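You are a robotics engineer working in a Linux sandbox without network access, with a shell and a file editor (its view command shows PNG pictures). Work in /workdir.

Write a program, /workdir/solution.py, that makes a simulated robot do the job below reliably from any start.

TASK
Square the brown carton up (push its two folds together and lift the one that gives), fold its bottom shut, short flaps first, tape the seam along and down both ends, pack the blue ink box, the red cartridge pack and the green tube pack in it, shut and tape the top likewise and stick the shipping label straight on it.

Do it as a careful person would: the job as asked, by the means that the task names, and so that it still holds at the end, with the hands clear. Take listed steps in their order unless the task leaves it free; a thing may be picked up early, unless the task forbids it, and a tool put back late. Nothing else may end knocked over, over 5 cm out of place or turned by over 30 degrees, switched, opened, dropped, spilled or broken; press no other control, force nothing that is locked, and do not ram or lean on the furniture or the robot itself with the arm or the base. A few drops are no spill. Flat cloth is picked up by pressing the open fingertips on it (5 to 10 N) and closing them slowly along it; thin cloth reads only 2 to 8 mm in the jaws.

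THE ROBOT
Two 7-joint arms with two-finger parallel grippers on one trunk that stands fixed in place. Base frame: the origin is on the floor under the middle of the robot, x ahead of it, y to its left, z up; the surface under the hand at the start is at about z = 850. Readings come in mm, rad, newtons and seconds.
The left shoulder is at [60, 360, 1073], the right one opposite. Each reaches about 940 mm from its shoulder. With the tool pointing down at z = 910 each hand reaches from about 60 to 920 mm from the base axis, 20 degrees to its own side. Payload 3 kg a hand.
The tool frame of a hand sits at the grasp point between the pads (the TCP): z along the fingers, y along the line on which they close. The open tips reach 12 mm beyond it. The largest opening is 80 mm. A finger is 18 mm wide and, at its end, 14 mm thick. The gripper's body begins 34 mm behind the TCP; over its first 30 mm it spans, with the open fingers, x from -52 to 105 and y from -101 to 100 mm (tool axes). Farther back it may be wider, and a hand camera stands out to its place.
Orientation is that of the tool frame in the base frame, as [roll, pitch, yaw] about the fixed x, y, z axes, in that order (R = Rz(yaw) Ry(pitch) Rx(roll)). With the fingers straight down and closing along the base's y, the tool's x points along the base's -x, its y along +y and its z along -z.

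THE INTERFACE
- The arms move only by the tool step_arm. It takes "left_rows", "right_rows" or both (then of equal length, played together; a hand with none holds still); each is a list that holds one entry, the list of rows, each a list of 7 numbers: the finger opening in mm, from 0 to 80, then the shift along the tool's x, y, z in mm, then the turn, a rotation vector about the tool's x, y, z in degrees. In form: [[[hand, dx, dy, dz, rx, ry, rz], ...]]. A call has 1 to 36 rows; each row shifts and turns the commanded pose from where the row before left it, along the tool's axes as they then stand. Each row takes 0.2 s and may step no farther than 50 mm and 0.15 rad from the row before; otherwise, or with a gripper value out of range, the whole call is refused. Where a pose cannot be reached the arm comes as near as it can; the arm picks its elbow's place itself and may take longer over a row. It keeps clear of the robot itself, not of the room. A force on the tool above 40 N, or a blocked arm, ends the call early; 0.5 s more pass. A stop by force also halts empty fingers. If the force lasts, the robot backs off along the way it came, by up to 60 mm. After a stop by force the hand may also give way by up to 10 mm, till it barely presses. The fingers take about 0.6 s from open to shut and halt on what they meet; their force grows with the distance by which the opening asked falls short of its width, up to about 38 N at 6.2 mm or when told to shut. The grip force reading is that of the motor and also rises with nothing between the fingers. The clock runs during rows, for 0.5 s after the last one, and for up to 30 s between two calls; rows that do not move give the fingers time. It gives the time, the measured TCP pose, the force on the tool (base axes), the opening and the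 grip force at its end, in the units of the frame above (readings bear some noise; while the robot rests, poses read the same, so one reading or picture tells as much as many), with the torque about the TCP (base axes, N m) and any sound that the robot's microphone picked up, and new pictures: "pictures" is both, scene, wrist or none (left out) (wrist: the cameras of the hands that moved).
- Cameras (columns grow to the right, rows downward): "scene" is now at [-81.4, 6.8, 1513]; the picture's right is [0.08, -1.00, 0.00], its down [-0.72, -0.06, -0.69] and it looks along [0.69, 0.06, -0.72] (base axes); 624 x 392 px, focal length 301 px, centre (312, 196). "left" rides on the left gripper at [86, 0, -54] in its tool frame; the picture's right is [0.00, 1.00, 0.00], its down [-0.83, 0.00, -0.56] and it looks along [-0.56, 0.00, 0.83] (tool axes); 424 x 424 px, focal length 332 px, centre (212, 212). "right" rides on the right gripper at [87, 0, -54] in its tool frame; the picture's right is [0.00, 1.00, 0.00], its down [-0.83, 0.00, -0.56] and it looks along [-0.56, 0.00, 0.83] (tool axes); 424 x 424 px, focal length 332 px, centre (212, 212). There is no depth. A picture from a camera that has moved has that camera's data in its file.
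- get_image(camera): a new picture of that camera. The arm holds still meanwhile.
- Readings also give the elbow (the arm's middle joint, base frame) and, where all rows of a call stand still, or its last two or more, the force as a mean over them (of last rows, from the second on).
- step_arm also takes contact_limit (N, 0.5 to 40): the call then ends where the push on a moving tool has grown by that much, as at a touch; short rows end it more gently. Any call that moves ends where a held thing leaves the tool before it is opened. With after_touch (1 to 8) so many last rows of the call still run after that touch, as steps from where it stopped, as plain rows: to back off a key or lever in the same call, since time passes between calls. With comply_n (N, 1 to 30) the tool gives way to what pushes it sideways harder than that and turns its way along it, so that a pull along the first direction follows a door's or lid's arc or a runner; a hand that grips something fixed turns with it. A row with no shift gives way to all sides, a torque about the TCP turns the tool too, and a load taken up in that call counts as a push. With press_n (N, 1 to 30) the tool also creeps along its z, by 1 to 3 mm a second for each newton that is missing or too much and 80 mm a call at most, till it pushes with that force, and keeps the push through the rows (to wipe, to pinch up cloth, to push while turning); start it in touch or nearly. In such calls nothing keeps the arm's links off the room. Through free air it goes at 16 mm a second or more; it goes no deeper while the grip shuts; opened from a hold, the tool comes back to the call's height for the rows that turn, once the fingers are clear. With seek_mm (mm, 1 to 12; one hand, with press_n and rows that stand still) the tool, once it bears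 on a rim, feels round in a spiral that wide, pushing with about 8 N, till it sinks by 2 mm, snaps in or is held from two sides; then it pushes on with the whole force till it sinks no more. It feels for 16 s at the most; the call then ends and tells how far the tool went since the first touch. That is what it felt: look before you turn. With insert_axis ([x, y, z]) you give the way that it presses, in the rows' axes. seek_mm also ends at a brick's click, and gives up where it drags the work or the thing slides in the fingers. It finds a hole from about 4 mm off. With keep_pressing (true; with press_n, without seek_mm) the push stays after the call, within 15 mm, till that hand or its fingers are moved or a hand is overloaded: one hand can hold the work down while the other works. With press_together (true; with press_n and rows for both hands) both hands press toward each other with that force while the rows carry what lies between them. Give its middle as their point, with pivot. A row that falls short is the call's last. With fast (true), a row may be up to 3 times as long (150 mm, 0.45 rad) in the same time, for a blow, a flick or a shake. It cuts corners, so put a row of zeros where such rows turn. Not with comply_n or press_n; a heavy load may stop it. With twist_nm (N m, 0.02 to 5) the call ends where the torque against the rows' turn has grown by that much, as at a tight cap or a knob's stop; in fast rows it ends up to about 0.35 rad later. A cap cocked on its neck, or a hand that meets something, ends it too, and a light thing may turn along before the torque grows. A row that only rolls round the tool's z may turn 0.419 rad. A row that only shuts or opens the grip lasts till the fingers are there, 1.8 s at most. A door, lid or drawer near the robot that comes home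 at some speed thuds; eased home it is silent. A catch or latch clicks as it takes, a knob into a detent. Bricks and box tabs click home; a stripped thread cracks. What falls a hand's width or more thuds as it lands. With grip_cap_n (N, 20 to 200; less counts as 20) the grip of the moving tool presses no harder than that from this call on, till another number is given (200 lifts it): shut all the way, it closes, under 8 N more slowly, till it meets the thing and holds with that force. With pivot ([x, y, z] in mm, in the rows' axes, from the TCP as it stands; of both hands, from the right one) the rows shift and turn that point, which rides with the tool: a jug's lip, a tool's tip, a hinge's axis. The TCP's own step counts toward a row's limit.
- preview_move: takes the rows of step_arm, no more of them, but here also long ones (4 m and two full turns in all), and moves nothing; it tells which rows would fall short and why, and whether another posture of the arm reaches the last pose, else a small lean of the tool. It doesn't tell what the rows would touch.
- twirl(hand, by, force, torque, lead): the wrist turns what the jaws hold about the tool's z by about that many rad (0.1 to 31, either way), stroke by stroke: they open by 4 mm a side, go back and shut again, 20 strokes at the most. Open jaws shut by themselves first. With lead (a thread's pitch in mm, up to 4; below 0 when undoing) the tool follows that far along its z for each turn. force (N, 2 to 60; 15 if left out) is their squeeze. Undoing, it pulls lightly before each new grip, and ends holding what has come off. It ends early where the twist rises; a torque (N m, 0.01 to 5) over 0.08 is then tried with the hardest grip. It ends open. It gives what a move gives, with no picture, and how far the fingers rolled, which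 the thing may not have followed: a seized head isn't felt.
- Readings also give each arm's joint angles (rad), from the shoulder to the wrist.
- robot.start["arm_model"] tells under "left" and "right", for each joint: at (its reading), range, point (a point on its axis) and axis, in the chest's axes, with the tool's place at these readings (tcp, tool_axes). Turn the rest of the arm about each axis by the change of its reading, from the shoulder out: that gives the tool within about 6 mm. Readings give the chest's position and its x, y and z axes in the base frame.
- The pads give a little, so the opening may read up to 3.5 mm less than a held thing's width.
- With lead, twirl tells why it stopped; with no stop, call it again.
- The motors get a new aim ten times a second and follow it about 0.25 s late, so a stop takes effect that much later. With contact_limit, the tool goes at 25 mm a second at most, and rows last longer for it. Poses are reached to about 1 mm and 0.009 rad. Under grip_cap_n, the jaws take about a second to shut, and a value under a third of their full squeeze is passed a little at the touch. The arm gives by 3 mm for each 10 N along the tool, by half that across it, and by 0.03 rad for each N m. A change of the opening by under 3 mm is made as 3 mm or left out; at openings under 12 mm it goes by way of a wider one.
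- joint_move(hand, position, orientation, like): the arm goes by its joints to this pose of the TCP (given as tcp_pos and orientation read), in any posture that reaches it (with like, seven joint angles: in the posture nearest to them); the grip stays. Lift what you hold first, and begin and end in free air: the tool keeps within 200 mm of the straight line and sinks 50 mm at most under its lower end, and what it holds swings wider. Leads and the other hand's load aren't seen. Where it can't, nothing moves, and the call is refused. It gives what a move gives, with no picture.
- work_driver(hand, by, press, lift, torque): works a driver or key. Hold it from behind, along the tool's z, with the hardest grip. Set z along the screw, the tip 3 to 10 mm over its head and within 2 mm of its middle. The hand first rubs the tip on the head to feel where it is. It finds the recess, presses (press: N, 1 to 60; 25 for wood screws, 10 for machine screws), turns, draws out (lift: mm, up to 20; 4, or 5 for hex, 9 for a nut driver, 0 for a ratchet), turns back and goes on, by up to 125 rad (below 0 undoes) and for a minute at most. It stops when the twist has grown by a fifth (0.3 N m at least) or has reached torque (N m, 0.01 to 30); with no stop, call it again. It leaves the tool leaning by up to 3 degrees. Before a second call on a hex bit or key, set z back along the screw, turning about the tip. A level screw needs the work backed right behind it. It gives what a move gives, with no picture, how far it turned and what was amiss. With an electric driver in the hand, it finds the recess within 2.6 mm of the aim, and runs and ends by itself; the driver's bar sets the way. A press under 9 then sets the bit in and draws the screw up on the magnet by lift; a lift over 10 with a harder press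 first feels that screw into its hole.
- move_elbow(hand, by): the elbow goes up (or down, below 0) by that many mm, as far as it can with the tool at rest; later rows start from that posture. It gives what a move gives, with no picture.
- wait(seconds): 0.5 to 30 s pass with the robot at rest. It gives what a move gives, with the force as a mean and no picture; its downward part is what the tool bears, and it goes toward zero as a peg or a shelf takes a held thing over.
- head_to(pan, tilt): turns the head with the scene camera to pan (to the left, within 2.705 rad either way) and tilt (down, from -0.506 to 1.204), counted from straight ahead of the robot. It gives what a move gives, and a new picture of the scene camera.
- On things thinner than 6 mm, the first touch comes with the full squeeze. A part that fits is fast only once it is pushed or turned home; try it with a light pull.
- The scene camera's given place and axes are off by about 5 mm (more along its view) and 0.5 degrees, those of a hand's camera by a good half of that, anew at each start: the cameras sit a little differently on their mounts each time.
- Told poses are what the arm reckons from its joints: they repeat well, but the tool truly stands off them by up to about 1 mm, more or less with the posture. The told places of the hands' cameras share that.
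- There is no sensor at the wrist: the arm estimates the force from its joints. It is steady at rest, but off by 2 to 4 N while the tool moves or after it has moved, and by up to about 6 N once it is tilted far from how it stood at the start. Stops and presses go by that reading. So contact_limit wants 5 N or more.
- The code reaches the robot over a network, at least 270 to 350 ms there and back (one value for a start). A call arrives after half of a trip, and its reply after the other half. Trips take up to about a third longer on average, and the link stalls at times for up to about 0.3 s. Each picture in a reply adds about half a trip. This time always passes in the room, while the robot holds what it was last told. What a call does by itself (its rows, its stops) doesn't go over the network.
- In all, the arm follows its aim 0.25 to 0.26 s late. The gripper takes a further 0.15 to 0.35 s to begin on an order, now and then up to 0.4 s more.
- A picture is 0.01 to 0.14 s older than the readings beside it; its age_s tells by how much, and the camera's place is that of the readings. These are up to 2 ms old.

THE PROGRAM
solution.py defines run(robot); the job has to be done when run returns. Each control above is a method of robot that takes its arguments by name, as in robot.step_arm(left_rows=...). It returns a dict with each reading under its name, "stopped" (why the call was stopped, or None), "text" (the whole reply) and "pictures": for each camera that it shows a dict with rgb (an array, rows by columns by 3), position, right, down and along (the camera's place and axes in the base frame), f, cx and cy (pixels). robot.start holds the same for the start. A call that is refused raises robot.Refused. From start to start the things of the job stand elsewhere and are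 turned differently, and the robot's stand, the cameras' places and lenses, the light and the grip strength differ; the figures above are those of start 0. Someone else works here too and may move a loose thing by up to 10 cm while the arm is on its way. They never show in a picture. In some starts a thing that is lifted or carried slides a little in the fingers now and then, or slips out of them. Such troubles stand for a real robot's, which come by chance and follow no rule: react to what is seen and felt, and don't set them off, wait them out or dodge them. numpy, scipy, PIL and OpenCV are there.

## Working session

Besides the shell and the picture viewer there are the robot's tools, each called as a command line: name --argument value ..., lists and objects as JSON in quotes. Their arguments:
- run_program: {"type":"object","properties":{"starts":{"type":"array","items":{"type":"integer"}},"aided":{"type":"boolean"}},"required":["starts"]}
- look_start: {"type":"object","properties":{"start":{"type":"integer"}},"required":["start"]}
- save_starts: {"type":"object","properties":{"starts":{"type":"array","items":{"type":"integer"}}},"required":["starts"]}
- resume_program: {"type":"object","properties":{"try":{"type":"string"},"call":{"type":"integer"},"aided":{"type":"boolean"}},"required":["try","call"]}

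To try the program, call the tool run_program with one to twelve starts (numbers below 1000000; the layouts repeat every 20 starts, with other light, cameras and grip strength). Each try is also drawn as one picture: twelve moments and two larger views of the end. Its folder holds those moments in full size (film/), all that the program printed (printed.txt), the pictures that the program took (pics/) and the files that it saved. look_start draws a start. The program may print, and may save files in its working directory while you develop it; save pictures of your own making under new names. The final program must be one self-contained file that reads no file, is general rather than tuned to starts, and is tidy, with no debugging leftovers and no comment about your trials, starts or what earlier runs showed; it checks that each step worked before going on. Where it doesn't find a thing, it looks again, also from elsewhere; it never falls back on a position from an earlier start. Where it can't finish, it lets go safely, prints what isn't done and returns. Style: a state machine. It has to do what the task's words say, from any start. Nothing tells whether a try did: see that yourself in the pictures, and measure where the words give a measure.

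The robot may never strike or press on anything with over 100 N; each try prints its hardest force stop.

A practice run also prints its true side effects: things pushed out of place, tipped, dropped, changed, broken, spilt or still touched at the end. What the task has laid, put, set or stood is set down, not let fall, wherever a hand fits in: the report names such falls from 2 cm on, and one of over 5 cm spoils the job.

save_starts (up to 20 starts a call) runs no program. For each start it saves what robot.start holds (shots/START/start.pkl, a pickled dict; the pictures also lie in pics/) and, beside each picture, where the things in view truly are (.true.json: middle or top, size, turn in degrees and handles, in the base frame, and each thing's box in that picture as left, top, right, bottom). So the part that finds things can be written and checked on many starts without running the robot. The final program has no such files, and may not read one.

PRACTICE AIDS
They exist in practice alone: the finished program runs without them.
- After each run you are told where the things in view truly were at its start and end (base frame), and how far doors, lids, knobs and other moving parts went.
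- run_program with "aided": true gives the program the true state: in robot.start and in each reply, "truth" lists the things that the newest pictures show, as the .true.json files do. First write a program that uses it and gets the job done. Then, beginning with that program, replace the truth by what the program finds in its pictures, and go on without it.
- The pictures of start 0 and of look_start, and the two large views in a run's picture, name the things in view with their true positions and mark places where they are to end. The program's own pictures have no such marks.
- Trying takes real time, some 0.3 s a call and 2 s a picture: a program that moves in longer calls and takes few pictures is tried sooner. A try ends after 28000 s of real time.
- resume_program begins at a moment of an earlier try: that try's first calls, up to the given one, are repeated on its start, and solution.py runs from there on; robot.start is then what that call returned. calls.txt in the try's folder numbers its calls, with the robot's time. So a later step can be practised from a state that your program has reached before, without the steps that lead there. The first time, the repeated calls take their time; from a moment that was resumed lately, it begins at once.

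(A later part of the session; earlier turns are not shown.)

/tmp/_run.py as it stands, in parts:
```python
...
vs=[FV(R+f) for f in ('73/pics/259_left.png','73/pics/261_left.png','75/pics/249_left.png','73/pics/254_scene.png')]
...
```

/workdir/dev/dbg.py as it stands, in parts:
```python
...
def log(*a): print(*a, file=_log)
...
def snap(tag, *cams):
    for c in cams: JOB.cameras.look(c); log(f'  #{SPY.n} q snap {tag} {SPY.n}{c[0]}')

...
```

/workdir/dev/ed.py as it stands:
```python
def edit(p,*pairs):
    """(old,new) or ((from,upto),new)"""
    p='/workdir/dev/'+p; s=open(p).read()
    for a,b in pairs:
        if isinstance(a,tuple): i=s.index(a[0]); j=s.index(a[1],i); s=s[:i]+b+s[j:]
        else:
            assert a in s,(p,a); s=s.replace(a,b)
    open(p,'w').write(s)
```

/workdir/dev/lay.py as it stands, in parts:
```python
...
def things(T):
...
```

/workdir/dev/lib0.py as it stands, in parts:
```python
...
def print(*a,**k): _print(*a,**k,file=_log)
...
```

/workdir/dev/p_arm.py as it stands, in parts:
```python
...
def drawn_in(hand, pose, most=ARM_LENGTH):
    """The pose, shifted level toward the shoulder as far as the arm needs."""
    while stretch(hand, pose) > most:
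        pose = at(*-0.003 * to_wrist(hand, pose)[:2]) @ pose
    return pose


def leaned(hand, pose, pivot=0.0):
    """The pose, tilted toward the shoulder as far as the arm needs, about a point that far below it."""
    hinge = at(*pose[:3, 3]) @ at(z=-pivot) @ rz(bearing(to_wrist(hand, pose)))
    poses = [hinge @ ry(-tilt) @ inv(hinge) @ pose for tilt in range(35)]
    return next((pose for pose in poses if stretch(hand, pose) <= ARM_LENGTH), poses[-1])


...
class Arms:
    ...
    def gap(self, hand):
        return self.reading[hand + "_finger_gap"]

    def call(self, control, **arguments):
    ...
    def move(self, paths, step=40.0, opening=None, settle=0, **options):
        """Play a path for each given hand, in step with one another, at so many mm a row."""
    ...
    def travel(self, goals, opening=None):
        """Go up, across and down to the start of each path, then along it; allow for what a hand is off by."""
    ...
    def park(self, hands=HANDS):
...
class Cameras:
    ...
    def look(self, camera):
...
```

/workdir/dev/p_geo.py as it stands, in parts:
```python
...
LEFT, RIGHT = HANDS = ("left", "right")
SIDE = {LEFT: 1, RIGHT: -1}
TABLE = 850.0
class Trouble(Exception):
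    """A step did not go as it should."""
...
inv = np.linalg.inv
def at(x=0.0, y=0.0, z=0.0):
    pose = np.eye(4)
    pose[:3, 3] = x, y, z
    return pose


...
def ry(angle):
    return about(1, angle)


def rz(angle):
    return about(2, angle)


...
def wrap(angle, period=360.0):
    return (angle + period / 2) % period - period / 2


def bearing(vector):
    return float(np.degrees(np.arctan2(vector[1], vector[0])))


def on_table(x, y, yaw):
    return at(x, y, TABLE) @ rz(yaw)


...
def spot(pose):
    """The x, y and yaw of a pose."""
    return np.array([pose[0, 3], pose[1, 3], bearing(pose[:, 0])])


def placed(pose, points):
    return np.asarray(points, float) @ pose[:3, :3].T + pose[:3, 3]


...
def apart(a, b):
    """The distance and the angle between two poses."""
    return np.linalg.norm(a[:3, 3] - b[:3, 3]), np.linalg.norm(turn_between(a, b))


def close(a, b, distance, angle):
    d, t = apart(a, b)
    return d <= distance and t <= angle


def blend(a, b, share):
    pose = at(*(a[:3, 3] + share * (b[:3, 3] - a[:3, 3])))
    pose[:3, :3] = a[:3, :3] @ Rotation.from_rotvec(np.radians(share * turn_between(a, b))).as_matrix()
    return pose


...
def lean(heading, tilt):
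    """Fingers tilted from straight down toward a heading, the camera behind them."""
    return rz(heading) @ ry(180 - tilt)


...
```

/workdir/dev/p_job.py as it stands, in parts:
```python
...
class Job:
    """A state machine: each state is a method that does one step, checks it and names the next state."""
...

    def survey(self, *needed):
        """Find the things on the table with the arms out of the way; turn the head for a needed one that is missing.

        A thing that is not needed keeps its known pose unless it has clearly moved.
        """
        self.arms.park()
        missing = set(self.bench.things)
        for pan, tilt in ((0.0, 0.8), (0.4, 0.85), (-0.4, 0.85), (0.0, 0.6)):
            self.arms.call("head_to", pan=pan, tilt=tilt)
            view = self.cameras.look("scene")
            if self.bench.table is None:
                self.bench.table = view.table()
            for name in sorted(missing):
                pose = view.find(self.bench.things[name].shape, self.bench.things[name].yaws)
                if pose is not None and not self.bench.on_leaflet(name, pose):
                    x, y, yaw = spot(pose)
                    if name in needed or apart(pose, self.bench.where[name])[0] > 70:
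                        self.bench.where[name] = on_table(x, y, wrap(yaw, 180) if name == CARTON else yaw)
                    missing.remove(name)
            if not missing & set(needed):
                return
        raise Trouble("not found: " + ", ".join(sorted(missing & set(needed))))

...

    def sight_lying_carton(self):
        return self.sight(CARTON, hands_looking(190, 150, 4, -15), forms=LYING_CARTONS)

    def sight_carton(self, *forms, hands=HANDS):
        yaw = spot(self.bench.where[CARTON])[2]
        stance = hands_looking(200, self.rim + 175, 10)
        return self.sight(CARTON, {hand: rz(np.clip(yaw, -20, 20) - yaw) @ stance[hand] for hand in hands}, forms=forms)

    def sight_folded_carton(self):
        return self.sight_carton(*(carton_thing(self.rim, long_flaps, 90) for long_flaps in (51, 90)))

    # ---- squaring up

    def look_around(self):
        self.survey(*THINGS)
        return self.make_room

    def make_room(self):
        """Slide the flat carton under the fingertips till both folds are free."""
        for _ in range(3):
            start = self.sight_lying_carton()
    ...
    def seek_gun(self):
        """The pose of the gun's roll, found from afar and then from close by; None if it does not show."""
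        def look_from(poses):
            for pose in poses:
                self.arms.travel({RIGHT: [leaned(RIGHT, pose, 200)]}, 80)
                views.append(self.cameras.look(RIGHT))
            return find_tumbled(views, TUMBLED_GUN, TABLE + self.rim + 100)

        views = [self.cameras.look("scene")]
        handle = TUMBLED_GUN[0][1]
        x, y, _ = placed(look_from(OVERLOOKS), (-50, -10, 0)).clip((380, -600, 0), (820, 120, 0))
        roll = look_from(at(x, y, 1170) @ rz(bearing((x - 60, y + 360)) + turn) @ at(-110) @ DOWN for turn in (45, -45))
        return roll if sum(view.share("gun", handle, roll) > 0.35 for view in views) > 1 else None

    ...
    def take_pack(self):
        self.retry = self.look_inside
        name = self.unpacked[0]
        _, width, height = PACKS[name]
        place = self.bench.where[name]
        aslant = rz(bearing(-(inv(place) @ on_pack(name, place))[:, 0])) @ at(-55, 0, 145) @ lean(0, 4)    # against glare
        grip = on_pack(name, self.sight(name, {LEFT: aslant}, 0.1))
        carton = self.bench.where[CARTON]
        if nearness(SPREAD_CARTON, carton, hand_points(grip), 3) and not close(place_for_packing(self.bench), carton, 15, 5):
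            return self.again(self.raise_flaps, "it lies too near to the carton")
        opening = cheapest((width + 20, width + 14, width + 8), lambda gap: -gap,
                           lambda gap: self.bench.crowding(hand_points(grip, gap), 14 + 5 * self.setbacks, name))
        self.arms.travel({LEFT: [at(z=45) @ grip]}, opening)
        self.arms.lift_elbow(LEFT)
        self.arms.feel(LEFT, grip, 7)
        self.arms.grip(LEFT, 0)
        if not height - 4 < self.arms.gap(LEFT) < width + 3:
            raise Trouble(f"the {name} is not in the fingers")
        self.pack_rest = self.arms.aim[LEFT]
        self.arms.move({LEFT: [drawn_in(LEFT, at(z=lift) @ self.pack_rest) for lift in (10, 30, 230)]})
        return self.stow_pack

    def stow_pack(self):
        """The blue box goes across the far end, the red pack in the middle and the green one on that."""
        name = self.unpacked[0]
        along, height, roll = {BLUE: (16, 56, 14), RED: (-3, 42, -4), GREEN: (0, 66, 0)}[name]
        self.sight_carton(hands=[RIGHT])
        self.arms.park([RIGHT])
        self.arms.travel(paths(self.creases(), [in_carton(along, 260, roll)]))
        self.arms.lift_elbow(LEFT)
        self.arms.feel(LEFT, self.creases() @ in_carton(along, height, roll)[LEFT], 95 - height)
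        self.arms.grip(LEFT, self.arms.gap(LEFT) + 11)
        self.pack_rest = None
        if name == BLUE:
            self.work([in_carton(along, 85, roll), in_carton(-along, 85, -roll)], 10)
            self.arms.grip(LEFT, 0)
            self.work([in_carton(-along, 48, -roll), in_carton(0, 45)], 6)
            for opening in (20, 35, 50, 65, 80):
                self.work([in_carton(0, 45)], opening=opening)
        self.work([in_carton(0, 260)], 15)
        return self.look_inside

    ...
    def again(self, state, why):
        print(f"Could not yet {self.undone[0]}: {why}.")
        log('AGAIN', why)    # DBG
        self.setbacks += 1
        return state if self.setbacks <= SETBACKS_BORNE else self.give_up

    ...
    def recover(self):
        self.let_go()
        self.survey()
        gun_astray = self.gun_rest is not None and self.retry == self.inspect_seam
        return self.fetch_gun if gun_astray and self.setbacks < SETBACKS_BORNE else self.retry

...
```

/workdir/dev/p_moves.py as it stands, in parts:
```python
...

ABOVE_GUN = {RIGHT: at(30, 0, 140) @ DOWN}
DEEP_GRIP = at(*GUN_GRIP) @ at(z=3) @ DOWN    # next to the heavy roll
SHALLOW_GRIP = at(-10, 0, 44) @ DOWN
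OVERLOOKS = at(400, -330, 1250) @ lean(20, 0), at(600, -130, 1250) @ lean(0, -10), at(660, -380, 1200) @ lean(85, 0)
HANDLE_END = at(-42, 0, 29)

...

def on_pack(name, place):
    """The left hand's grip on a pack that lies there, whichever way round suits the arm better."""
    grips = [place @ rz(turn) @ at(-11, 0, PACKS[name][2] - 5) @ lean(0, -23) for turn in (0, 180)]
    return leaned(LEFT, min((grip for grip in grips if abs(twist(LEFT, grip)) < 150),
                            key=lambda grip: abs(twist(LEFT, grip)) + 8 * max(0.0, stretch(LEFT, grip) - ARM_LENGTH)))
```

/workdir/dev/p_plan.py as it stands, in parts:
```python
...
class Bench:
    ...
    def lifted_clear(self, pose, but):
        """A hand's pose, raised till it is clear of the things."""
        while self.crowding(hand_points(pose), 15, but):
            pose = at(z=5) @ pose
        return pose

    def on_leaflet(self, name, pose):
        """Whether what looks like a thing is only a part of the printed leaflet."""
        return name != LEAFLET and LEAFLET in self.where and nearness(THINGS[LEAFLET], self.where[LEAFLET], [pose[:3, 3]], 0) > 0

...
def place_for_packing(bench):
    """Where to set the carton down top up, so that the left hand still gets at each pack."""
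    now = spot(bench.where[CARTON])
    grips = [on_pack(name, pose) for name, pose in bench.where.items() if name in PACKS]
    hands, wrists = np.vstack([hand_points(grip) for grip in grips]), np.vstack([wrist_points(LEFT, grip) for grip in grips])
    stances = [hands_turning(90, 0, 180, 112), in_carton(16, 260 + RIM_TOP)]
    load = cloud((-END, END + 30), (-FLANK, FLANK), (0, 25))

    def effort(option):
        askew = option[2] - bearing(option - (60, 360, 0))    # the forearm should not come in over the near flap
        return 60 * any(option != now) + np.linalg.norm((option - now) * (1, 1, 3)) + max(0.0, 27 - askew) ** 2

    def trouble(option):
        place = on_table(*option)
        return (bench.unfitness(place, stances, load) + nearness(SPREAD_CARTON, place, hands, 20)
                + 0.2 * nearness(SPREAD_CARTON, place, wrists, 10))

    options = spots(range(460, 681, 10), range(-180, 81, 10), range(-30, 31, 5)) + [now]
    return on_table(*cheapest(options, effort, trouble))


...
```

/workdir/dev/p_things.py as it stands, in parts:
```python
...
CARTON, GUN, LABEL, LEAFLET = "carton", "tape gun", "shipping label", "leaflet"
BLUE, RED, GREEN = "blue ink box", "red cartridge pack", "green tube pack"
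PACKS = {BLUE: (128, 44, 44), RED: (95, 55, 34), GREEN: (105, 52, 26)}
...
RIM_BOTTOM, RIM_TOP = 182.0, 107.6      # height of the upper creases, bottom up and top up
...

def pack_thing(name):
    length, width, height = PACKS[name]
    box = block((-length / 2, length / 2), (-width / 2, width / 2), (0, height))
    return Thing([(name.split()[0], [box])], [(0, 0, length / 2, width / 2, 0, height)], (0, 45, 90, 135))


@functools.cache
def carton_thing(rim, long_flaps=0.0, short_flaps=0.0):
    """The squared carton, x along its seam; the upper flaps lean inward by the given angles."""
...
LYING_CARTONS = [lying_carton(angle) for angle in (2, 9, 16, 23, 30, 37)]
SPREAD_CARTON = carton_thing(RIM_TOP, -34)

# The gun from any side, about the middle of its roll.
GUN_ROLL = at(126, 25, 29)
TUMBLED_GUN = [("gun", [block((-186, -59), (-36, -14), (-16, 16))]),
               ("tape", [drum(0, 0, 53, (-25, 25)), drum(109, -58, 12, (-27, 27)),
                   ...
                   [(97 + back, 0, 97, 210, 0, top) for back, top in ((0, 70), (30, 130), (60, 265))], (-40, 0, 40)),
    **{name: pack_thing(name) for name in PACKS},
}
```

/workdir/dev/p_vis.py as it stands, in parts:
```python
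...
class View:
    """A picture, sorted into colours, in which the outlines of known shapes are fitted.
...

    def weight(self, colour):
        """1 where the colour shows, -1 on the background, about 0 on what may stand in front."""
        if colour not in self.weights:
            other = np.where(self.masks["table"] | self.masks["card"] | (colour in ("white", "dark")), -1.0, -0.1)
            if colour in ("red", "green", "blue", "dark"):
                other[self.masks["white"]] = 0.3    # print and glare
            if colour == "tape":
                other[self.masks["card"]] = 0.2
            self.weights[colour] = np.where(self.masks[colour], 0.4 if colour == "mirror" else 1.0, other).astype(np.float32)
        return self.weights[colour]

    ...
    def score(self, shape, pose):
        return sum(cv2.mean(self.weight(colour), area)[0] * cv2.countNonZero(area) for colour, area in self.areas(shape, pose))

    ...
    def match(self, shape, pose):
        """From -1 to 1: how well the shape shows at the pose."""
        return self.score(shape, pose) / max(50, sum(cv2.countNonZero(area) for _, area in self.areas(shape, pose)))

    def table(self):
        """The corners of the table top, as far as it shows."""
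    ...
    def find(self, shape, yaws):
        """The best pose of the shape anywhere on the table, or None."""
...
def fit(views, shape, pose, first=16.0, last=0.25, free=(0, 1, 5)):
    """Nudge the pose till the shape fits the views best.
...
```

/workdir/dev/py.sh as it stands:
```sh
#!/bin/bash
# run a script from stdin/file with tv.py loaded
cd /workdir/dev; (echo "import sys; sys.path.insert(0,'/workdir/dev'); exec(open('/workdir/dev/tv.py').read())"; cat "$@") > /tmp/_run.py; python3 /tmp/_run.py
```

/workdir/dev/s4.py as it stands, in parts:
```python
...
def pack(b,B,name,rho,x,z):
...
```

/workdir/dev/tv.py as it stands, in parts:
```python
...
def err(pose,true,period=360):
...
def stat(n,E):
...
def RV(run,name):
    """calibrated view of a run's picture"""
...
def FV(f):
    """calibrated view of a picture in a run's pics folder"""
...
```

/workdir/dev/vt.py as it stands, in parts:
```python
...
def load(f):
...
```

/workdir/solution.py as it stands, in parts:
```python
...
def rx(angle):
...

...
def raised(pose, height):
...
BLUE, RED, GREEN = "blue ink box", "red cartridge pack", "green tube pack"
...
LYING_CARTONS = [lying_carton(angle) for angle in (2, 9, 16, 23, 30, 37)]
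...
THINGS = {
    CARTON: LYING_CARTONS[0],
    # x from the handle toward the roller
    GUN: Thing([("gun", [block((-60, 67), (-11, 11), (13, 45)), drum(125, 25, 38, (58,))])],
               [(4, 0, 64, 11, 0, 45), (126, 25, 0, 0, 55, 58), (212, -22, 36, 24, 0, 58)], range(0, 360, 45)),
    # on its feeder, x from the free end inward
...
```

View /tmp/m.png

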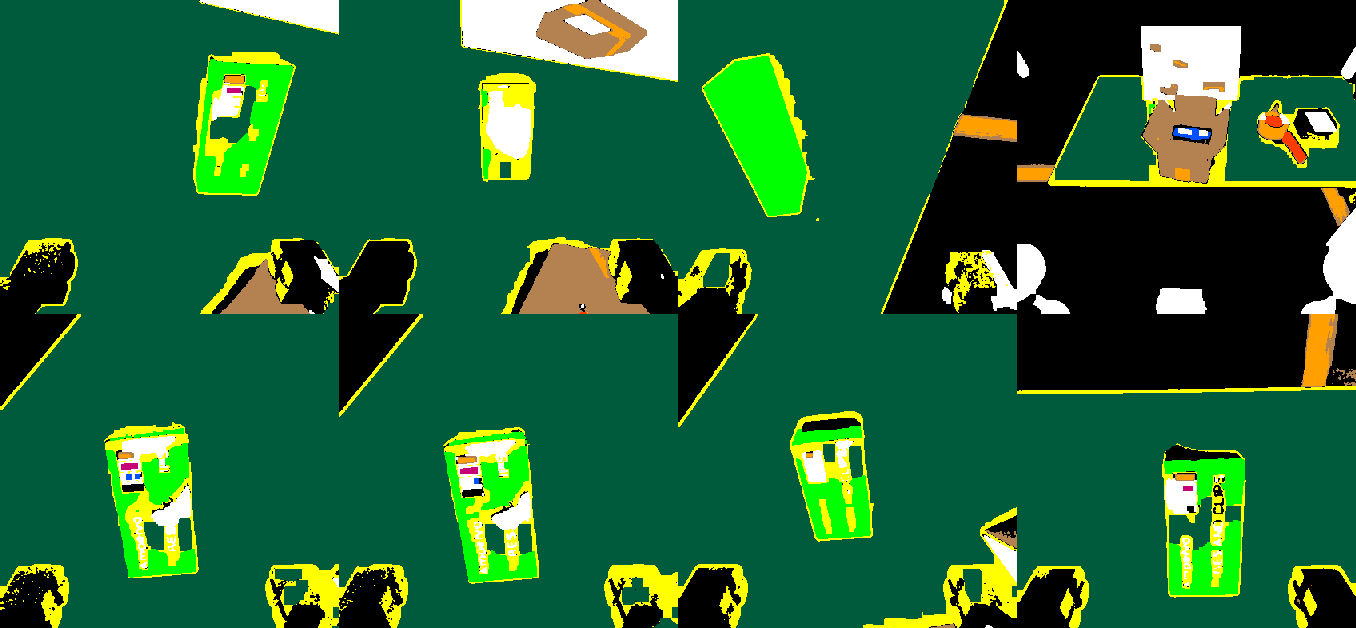

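```bash
cd /workdir && cp dev/p_vis.py /tmp/p_vis_old.py && cat > /tmp/e.py <<'E'
import sys; sys.path.insert(0,'/workdir/dev')
from ed import edit
edit('p_vis.py',
('''    def weight(self, colour):
''','''    def markings(self):
        """Where print and glare may hide a pack's colour: white, or like the table but no part of its smooth expanse."""
        slope = np.hypot(*np.gradient(cv2.GaussianBlur(np.sqrt(self.rgb[..., 0]), (0, 0), 0.7)))
        smooth = cv2.morphologyEx((self.masks["table"] & (slope < 0.25)).astype(np.uint8), cv2.MORPH_OPEN, np.ones((9, 9)))
        _, patches, stats, _ = cv2.connectedComponentsWithStats(smooth)
        bare = cv2.dilate(smooth * (stats[patches, cv2.CC_STAT_AREA] > 3000), np.ones((7, 7))) > 0
        return self.masks["white"] | self.masks["table"] & ~bare

    def weight(self, colour):
'''),
('''                other[self.masks["white"]] = 0.3    # print and glare
''','''                other[self.masks["white"] if colour == "dark" else self.markings()] = 0.3
'''))
edit('p_things.py',
('''def pack_thing(name):
    length, width, height = PACKS[name]
    box''','''def pack_thing(name, length, width, height):
    box'''),
('''SPREAD_CARTON = carton_thing(RIM_TOP, -34)
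''','''SPREAD_CARTON = carton_thing(RIM_TOP, -34)

# A pack lying flat, on its side and on its end.
PACK_FORMS = {name: [pack_thing(name, *size) for size in ((a, b, c), (a, c, b), (c, b, a))] for name, (a, b, c) in PACKS.items()}
'''),
('''{name: pack_thing(name) for name in PACKS}''','''{name: forms[0] for name, forms in PACK_FORMS.items()}'''))
E
python3 /tmp/e.py; cat > /tmp/a.py <<'E'
R='/workdir/runs/088_start'
S=pickle.load(open('/tmp/packset.pkl','rb'))
seen=set(); S=[s for s in S[::-1] if (k:=(s[0].split('_')[1],s[2],int(s[0][:3])>65)) not in seen and not seen.add(k)]
print(len(S))
new=View.markings
out={}
for mode in('old','new'):
    View.markings=new if mode=='new' else lambda s:s.masks['white']
    for s in S:
        v=RV(s[0],s[1]); g=on_table(*s[4]); F=PACK_FORMS[s[2]]
        ps=[fit([v],f.shape,g) for f in F[:1+2*(mode=='new')]]; sc=[v.score(f.shape,p) for f,p in zip(F,ps)]
        e=err(ps[0],s[3],180); out.setdefault((mode,s[2]),[]).append([*e,v.match(F[0].shape,ps[0])])
        if mode=='new' and max(sc[1+(s[2]==BLUE):])>.92*sc[0]: print(s[:3],np.array(sc),e)
for k,E in out.items(): stat(' '.join(k)[:14],E)
for f,tr in (('73/pics/259_left.png',(790,178,20)),('73/pics/261_left.png',(841,135,9)),('75/pics/249_left.png',(584,202,15))):
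    v=FV(R+f)
    for F in PACK_FORMS[GREEN]:
        p=fit([v],F.shape,on_table(*tr)); print(f,spot(p),round(v.match(F.shape,p),2),round(v.score(F.shape,p)))
E
time dev/py.sh /tmp/a.py
```

```text
95
('065_start59', '170l', 'red cartridge pack') [12010.3  8134.4 11535.8] [-0.3 -1.4  0.5]
('065_start58', '172l', 'red cartridge pack') [12472.3  8075.6 11478.9] [-1.8  2.4  0.5]
('065_start57', '218l', 'green tube pack') [14583.3  8034.6 14504.8] [ 1.1 -1.5  0.7]
('065_start57', '201l', 'red cartridge pack') [13856.7  9147.2 13601.7] [ 0.2 -1.   0.8]
('065_start48', '185l', 'green tube pack') [14107.3  7437.6 13007.4] [0.8 0.  1.1]
('065_start48', '168l', 'red cartridge pack') [11750.8  7690.5 10911.5] [-0.4  0.4  0.5]
('058_start56', '198l', 'green tube pack') [10838.8  5940.2  9991.4] [ 0.2  1.2 -0.6]
('058_start56', '169l', 'red cartridge pack') [13701.3  9204.5 13311.1] [ 3.2 -0.3  0.2]
('058_start54', '172l', 'red cartridge pack') [16698.  11010.8 16451.4] [ 0.8 -1.3 -0.1]
('058_start52', '186l', 'red cartridge pack') [13205.3  8596.7 12624. ] [-0.3 -0.3 -0.5]
('058_start47', '200l', 'green tube pack') [13068.2  7529.8 12862. ] [ 0.4 -2.2  0.1]
('056_start50', '194l', 'green tube pack') [14222.8  8095.3 13597.6] [-0.5  1.6  0.5]
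('056_start50', '180l', 'red cartridge pack') [13106.9  8504.6 12338.1] [-2.4 -1.3  1.7]
('056_start44', '198l', 'red cartridge pack') [14121.2  9676.8 13677.6] [-2.   0.9  0.1]
('055_start41', '209l', 'green tube pack') [13243.6  7680.8 12722.7] [-2.4 -0.7  0.2]
('055_start41', '183l', 'red cartridge pack') [14300.5  9377.6 13488.2] [ 0.9 -0.3 -0.7]
('050_start45', '178l', 'red cartridge pack') [14816.2  9573.3 14060.4] [-1.4 -1.5  0.1]
old red cartri n=32 mean [-0.  -0.1  0.1  0.8] sd [1.4 1.3 0.6 0.1] max [3.2 2.6 1.7] min [0.7]
old blue ink b n=32 mean [0.1 0.3 0.  0.7] sd [1.3 1.3 0.4 0.1] max [2.5 2.7 0.7] min [0.5]
old green tube n=31 mean [-0.1  0.2  0.3  0.5] sd [1.6 1.3 0.7 0.2] max [3.8 2.1 2.6] min [0.2]
new red cartri n=32 mean [-0.2 -0.1  0.1  0.8] sd [1.6 1.3 0.6 0.1] max [4.9 2.6 1.7] min [0.7]
new blue ink b n=32 mean [0.3 0.3 0.  0.7] sd [2.5 1.4 0.4 0.1] max [11.3  2.7  0.7] min [0.5]
new green tube n=31 mean [0.3 0.2 0.3 0.7] sd [2.  1.4 0.7 0.1] max [4.3 2.6 2. ] min [0.3]
73/pics/259_left.png [466.1  55.   68. ] 0.13 6
73/pics/259_left.png [481.8  48.6  72. ] 0.12 6
73/pics/259_left.png [474.3  63.1  20. ] 0.0 0
73/pics/261_left.png [848.8 137.5   8.1] 0.23 1840
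73/pics/261_left.png [851.4 141.4  -3.5] 0.22 1230
73/pics/261_left.png [861.7 148.5 -91.5] 0.33 1729
75/pics/249_left.png [593.1 194.    5.6] 0.68 11145
75/pics/249_left.png [584.6 201.9  14.8] 0.91 14255
75/pics/249_left.png [544.5 220.  -85.8] 0.29 6145
real	0m41.159s
user	0m40.471s
sys	0m0.417s
```

```bash
cd /workdir && cp /tmp/p_vis_old.py dev/p_vis.py && cat > /tmp/e.py <<'E'
import sys; sys.path.insert(0,'/workdir/dev')
from ed import edit
edit('p_vis.py',
('''    def weight(self, colour):
''','''    def bare_table(self):
        """The wide, smooth stretches of the table's colour."""
        slope = np.hypot(*np.gradient(cv2.GaussianBlur(np.sqrt(self.rgb[..., 0]), (0, 0), 0.7)))
        smooth = cv2.morphologyEx((self.masks["table"] & (slope < 0.25)).astype(np.uint8), cv2.MORPH_OPEN, np.ones((9, 9)))
        _, patches, stats, _ = cv2.connectedComponentsWithStats(smooth)
        return cv2.dilate(smooth * (stats[patches, cv2.CC_STAT_AREA] > 3000), np.ones((7, 7))) > 0

    def weight(self, colour):
'''),
('''            if colour == "tape":
''','''            if colour == "green":
                other[self.masks["table"] & ~self.bare_table()] = 0.2    # paled by glare
            if colour == "tape":
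'''))
edit('p_things.py',
('''@functools.cache
def carton_thing''','''def size_of(pack):
    (_, _, half_length, half_width, _, height), = pack.solids
    return 2 * half_length, 2 * half_width, height


@functools.cache
def carton_thing'''))
edit('p_moves.py',
('''OVERLOOKS = at(400, -330, 1250) @ lean(20, 0), at(600, -130, 1250) @ lean(0, -10), at(660, -380, 1200) @ lean(85, 0)
''',''),
('''ABOVE_GUN = ''','''def overlooks(hand):
    """Poses in the base frame from which a hand's camera sees its half of the table."""
    places = (400, 330, 1250, 20, 0), (600, 130, 1250, 0, -10), (660, 380, 1200, 85, 0)
    return [at(x, SIDE[hand] * y, z) @ lean(-SIDE[hand] * heading, tilt) for x, y, z, heading, tilt in places]


ABOVE_GUN = '''),
('''def on_pack(name, place):
    """The left hand's grip on a pack that lies there, whichever way round suits the arm better."""
    grips = [place @ rz(turn) @ at(-11, 0, PACKS[name][2] - 5) @ lean(0, -23) for turn in (0, 180)]
''','''def on_pack(pack, place):
    """The left hand's grip on a pack that lies there, whichever way round suits the arm better."""
    length, _, height = size_of(pack)
    grips = [place @ rz(turn) @ at(-min(11, length / 8), 0, height - 5) @ lean(0, -23) for turn in (0, 180)]
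'''))
edit('p_plan.py',('on_pack(name, pose) for','on_pack(bench.things[name], pose) for'))
edit('p_job.py',
(('''    def survey(self, *needed):''','''    def sight_lying_carton'''),
'''    def look_from(self, poses):
        """The views of the hand cameras from these poses, leaned as far as the arms need."""
        self.arms.travel({hand: [leaned(hand, pose, pose[2, 3] - TABLE - 40)] for hand, pose in poses.items()}, 80)
        return [self.cameras.look(hand) for hand in poses]

    def outlooks(self):
        """Views of the table from one place after another: first the head's, then the hands'."""
        for pan, tilt in ((0.0, 0.8), (0.4, 0.85), (-0.4, 0.85), (0.0, 0.6)):
            self.arms.call("head_to", pan=pan, tilt=tilt)
            yield self.cameras.look("scene")
        for hand in HANDS:
            views = [view for pose in overlooks(hand) for view in self.look_from({hand: pose})]
            self.arms.park()
            yield from views

    def survey(self, *needed):
        """Find the things on the table with the arms out of the way; look from elsewhere for a needed one that is missing.

        A thing that is not needed keeps its known pose unless it has clearly moved.
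        """
        self.arms.park()
        missing = set(self.bench.things)
        for view in self.outlooks():
            if self.bench.table is None:
                self.bench.table = view.table()
            for name in sorted(missing):
                for form in PACK_FORMS.get(name, [self.bench.things[name]]):
                    pose = view.find(form.shape, form.yaws)
                    if pose is not None and not self.bench.on_leaflet(name, pose):
                        x, y, yaw = spot(pose)
                        if name in needed or apart(pose, self.bench.where[name])[0] > 70:
                            self.bench.where[name] = on_table(x, y, wrap(yaw, 180) if name == CARTON else yaw)
                        missing.remove(name)
                        break
            missing &= set(needed)
            if not missing:
                return
        raise Trouble("not found: " + ", ".join(sorted(missing)))

    def sight(self, name, *stances, least=0.5, forms=()):
        """Measure a thing's pose in one or two views of the hand cameras, from stances that follow it if it has moved.

        Of several forms that it may have, the one that fits best is kept.
        """
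        forms = forms or [self.bench.things[name]]
        for back in (0, 0, 20, 40):
            guess = self.bench.where[name]
            views = [view for stance in stances for view in self.look_from(
                {hand: self.bench.lifted_clear(guess @ pose @ at(back, 0, -back), name) for hand, pose in stance.items()})]
            fits = [(form, [fit([view], form.shape, guess) for view in views]) for form in forms]
            form, seen, pose = max(((form, seen, blend(seen[0], seen[-1], 0.5)) for form, seen in fits),
                                   key=lambda option: sum(view.score(option[0].shape, option[2]) for view in views))
            self.matches = [view.match(form.shape, pose) for view, pose in zip(views, seen)]    # DBG
            if any(view.match(form.shape, own) < least for view, own in zip(views, seen)) or apart(pose, guess)[0] > 130:
                self.survey(name)
                continue
            self.bench.things[name], self.bench.where[name] = form, pose
            if close(pose, guess, 30, 15) and close(seen[0], seen[-1], 28, 10):
                return pose
        raise Trouble(f"the {name} does not show clearly")

'''),
('''    # ---- squaring up
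''','''    def sight_pack(self, name):
        """Look aslant and from two places, since a glossy pack may glare."""
        place = self.bench.where[name]
        facing = rz(bearing(-(inv(place) @ on_pack(self.bench.things[name], place))[:, 0]))
        stances = [{LEFT: facing @ at(-55, aside, 150) @ lean(0, 4)} for aside in (-40, 40)]
        return self.sight(name, *stances, least=0.1, forms=PACK_FORMS[name])

    # ---- squaring up
'''),
('''        def look_from(poses):
            for pose in poses:
                self.arms.travel({RIGHT: [leaned(RIGHT, pose, 200)]}, 80)
                views.append(self.cameras.look(RIGHT))
            return''','''        def find_from(poses):
            for pose in poses:
                views.extend(self.look_from({RIGHT: leaned(RIGHT, pose, 200)}))
            return'''),
('placed(look_from(OVERLOOKS), ','placed(find_from(overlooks(RIGHT)), '),
('roll = look_from(at(','roll = find_from(at('),
(('''        _, width, height = PACKS[name]
''','''        carton = self.bench.where[CARTON]
        if nearness'''),'''        place = self.sight_pack(name)
        length, width, height = size_of(self.bench.things[name])
        grip = on_pack(self.bench.things[name], place)
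        log('   NOTE form', name, (length, width, height), SPY.truth.get(name, {}).get('centre'))    # DBG
'''),
('''        if not height - 4 < self.arms.gap(LEFT) < width + 3:
            raise Trouble(f"the {name} is not in the fingers")
''','''        if not 22 < self.arms.gap(LEFT) < width + 3:
            raise Trouble(f"the {name} is not in the fingers")
        if height > length:
            return self.tip_pack
'''),
('''    def stow_pack(self):
''','''    def tip_pack(self):
        """Lean a pack that stands on its end over, till it lies down by itself."""
        name, grip = self.unpacked[0], self.arms.aim[LEFT]
        edge = on_table(*self.bench.where[name][:2, 3], bearing(grip[:, 0])) @ at(size_of(self.bench.things[name])[0] / 2)
        self.arms.move({LEFT: [drawn_in(LEFT, at(z=2) @ edge @ ry(angle) @ inv(edge) @ grip) for angle in range(0, 51, 5)]}, 10)
        self.arms.grip(LEFT, 80)
        return self.again(self.recover, "it stood on its end")

    def stow_pack(self):
'''))
E
python3 /tmp/e.py; grep -n "OVERLOOKS\|self.sight(" dev/p_*.py; cat dev/x.sh dev/ds.sh dev/drop.py dev/build.py dev/b.sh; grep -h " m l" runs/085_start56/log.txt | grep -o "g[0-9.]*" | sort | uniq -c | sort -rn | head -20 | tr '\n' ' '
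```

```text
dev/p_job.py:89:        return self.sight(CARTON, hands_looking(190, 150, 4, -15), forms=LYING_CARTONS)
dev/p_job.py:94:        return self.sight(CARTON, {hand: rz(np.clip(yaw, -20, 20) - yaw) @ stance[hand] for hand in hands}, forms=forms)
dev/p_job.py:104:        return self.sight(name, *stances, least=0.1, forms=PACK_FORMS[name])
dev/p_job.py:206:        self.sight(CARTON, {RIGHT: hands_looking(220, self.rim + 110, 15, 20)[RIGHT]}, forms=[carton_thing(self.rim, 90, 90)])
dev/p_job.py:226:        return self.sight(GUN, ABOVE_GUN)
dev/p_job.py:231:        gun = self.sight(GUN, ABOVE_GUN)
dev/p_job.py:350:        if not close(self.sight(GUN, ABOVE_GUN) @ GUN_MIDDLE, self.gun_home @ GUN_MIDDLE, 22, 12):
dev/p_job.py:582:        label = self.sight(LABEL, {RIGHT: inv(place) @ view})
#!/bin/bash
# x.sh RUN:CALL < code defining exp(self)   -> solution.py that runs exp(job) from that state
cd /workdir; dev/build.py resume=$1 >/dev/null; cat >> solution.py; echo "
Job.run = lambda self, state: exp(self)
def tl(tag='', c='scene'): log('  ', tag, tstate(SPY.get_image(camera=c)), f'#{SPY.n}')" >> solution.py; python3 -m py_compile solution.py
#!/bin/bash
# ds.sh "{layout:(top,state,stage,share),...}" [build args]
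cd /workdir; p=$1; shift; dev/build.py "$@"; cat dev/drop.py dev/drops.py >> solution.py; echo "PLANS = $p" >> solution.py
echo "print('KEYS =',{k:[float(x) for n in ('blue','red','label') for x in L[k].get(n,(0,0))[:2]] for k in range(20)})" > /tmp/k.py; dev/py.sh /tmp/k.py >> solution.py; python3 -m py_compile solution.py

# practice only: open the fingers part of the way through a move with the gun
def drop_at(self, stage, share):
    arms = self.arms; plain = arms.rows; count = [0]
    def rows(paths, step, turn):
        r = plain(paths, step, turn)
        if RIGHT in r and self.gun_rest is not None and self.holds_gun():
            count[0] += 1
            if count[0] == stage:
                n = max(1, int(len(r[RIGHT]) * share)); del arms.rows
                part = r[RIGHT][:n] + [[50.0] + row[1:] for row in (r[RIGHT][n:n + 3] + [[0] * 7] * 3)[:4]]
                for i in range(0, len(part), 36): arms.call('step_arm', right_rows=[part[i:i + 36]])
                arms.aim[RIGHT] = arms.pose(RIGHT); arms.grip(RIGHT, 0)
                log('NOTE dropped', stage, share, arms.gap(RIGHT), SPY.n)
                raise Trouble('dropped')
        return r
    arms.rows = rows
def gun_log():
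    g = {t['name']: t for t in SPY.get_image(camera='scene').get('truth') or []}.get('red tape gun')
    log('NOTE truth', SPY.n, g and (g['centre'], g['handles'][0], g['yaw'], g['tilt'])); return g
#!/usr/bin/env python3
"""build.py [final] [stop=state:n] [resume=RUN:CALL]"""
import sys,re,glob,zlib,base64,py_compile
a=dict((x.split('=')+[''])[:2] for x in sys.argv[1:])
src=''.join(open(f'/workdir/dev/p_{m}.py').read() for m in('geo','vis','things','arm','moves','plan','job'))
if 'final' in a: src=re.sub(r'.*# DBG\n','',src)
else:
    job=src[src.index('class Job'):]
    defs=set(re.findall(r'    def (\w+)\(self\):',job)); names=sorted(n for n in defs if re.search(r'(self|job)\.'+n+r'\b(?!\()',job))
    st=(a.get('stop','-')+':1').split(':'); res=''
    if 'resume' in a:
        r,c=a['resume'].split(':'); res=base64.b64encode(zlib.compress(open(glob.glob(f'/workdir/runs/{r}/st{int(c):03d}.st')[0],'rb').read())).decode()
    src+=open('/workdir/dev/dbg.py').read()+f'STATE_NAMES={names}\nSTOP_AT=[{st[0]!r},{st[1]}]\nRESUME={res!r}\nQUIET=True\n'
open('/workdir/solution.py','w').write(src); py_compile.compile('/workdir/solution.py',doraise=True); print(len(src.split('\n')),'lines')
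#!/bin/bash
# dev build with N setbacks allowed
cd /workdir; n=$1; shift; dev/build.py "$@"; sed -i "s/SETBACKS_BORNE = [0-9]*/SETBACKS_BORNE = $n/" solution.py
     51 g80.1      48 g53.9      29 g79.8      18 g64.0      15 g77.0      12 g16.1       8 g76.6       8 g15.7       6 g43.0       5 g79.4       4 g16.4       3 g66.1       3 g50.0       2 g54.2       2 g49.7       2 g0.0       1 g64.8       1 g34.6       1 g19.6 
```

```bash
cd /workdir && sed -i 's/if not 22 < self.arms.gap(LEFT) < width + 3/if not 20 < self.arms.gap(LEFT) < width + 3/' dev/p_job.py && cat dev/drops.py && cat > /tmp/a.py <<'E'
import re
n=0;diff=0
for d in sorted(glob.glob('/workdir/runs/085*_start*')+glob.glob('/workdir/runs/079*_start*')):
    for l in open(d+'/log.txt'):
        m=re.match(r'\s+#(\d+) sight carton.*fit \[ *\d+ +\d+\] (\S+)',l)
        if not m: continue
        k=int(m[1]); a=float(m[2]); r=os.path.basename(d)
        if a in (2,9,16,23,30,37): forms=LYING_CARTONS
        elif a in (51,90): forms=None
        else: continue
        try: vs=[RV(r,f'{k-1}l'),RV(r,f'{k}r')]
        except FileNotFoundError: continue
        forms=forms or [carton_thing(vs[0].p['rim'],x,90) for x in (51,90)]
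        g=vs[0].p['where'][CARTON]; F=[(f,[fit([v],f.shape,g) for v in vs]) for f in forms]
        old=[sum(v.score(f.shape,p) for v,p in zip(vs,ps)) for f,ps in F]; new=[sum(v.score(f.shape,blend(*ps,.5)) for v in vs) for f,ps in F]
        n+=1
        if np.argmax(old)!=np.argmax(new): diff+=1; print(r,k,a,np.array(old)/1000,np.array(new)/1000)
print(n,diff)
E
time dev/py.sh /tmp/a.py
cat > dev/pdrop.py <<'E'

# practice only: let a pack go so that it comes to rest on its side or end
def drop_pack(self, mode):
    arms = self.arms; rest = self.pack_rest; x, y = rest[:2, 3]; x = min(x, 620); head = bearing(-rest[:, 0])
    if mode == 'side':
        base = at(x, y, TABLE + 112) @ rz(head)
        pose = min((base @ rx(s * 80) @ lean(0, -23) for s in (1, -1)), key=lambda p: placed(p, (0, 0, -200))[1] * -1)
    elif mode == 'end':
        pose = at(x, y, TABLE + 84) @ rz(head) @ lean(0, 67)
    else:
        pose = at(x, y, TABLE + mode[0]) @ rz(head + mode[1]) @ rx(mode[2]) @ lean(0, -23)
    try: arms.move({LEFT: [drawn_in(LEFT, raised(pose, 1100)), drawn_in(LEFT, pose)]}, 30, settle=2)
    except Trouble as e: log('NOTE dropfail', e)
    arms.grip(LEFT, 80); log('NOTE dropped', self.unpacked[0], mode); self.pack_rest = None
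    arms.move({LEFT: [drawn_in(LEFT, arms.aim[LEFT] @ at(z=-40))]})
E
cat > /tmp/x.py <<'E'

def exp(self):
    global SPREAD_CARTON
    SPREAD_CARTON = LYING_CARTONS[0]
    self.survey(*THINGS)
    for name, mode in ((GREEN, 'side'), (RED, 'side'), (BLUE, 'end'), (GREEN, 'end'), (RED, 'end')):
        self.unpacked = [name]; dropped = False; self.setbacks = 0
        for _ in range(5):
            try:
                s = self.take_pack()
                if s == self.tip_pack:
                    self.tip_pack(); self.recover(); continue
                if dropped:
                    snap('held', 'scene'); self.recover(); break
                dropped = True; drop_pack(self, mode)
            except Trouble as e: log('NOTE trouble', e)
            self.recover()
    for v in self.outlooks(): log('NOTE outlook', SPY.n, {n[:4]: None if (p := v.find(t.shape, t.yaws)) is None else spot(p).round() for n, t in THINGS.items()})
Job.run = lambda self, state: exp(self)
E
dev/build.py && cat dev/pdrop.py /tmp/x.py >> solution.py && python3 -m py_compile solution.py
```

```text
# practice only: whole job with one deliberate release of the gun, chosen by layout
def _hook(name):
    plain = getattr(Job, name)
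    def g(self):
        plan = self.__dict__.get('plan')
        if plan and plan[0] == (self.rim == RIM_TOP) and plan[1] == name:
            self.plan = None; drop_at(self, *plan[2:])
        return plain(self)
    g.__name__ = name; setattr(Job, name, g)
for _n in ('take_gun', 'tape', 'return_gun'): _hook(_n)
_look = Job.look_around
def look_around(self):
    r = _look(self)
    if 'plan' not in self.__dict__:
        p = np.r_[spot(self.bench.where[BLUE])[:2], spot(self.bench.where[RED])[:2], spot(self.bench.where[LABEL])[:2]]
        k = min(KEYS, key=lambda k: np.abs(p - KEYS[k]).sum()); self.plan = PLANS.get(k); log('NOTE layout', k, self.plan)
    return r
Job.look_around = look_around
085_start50 118 51.0 [76.5 76.4] [76.2 76.3]
085_start56 121 51.0 [75.9 75.7] [75.6 75.6]
085_start57 140 90.0 [74.9 75. ] [74.5 74.2]
145 3
1929 lines
real	1m50.128s
user	1m49.347s
sys	0m0.278s
```

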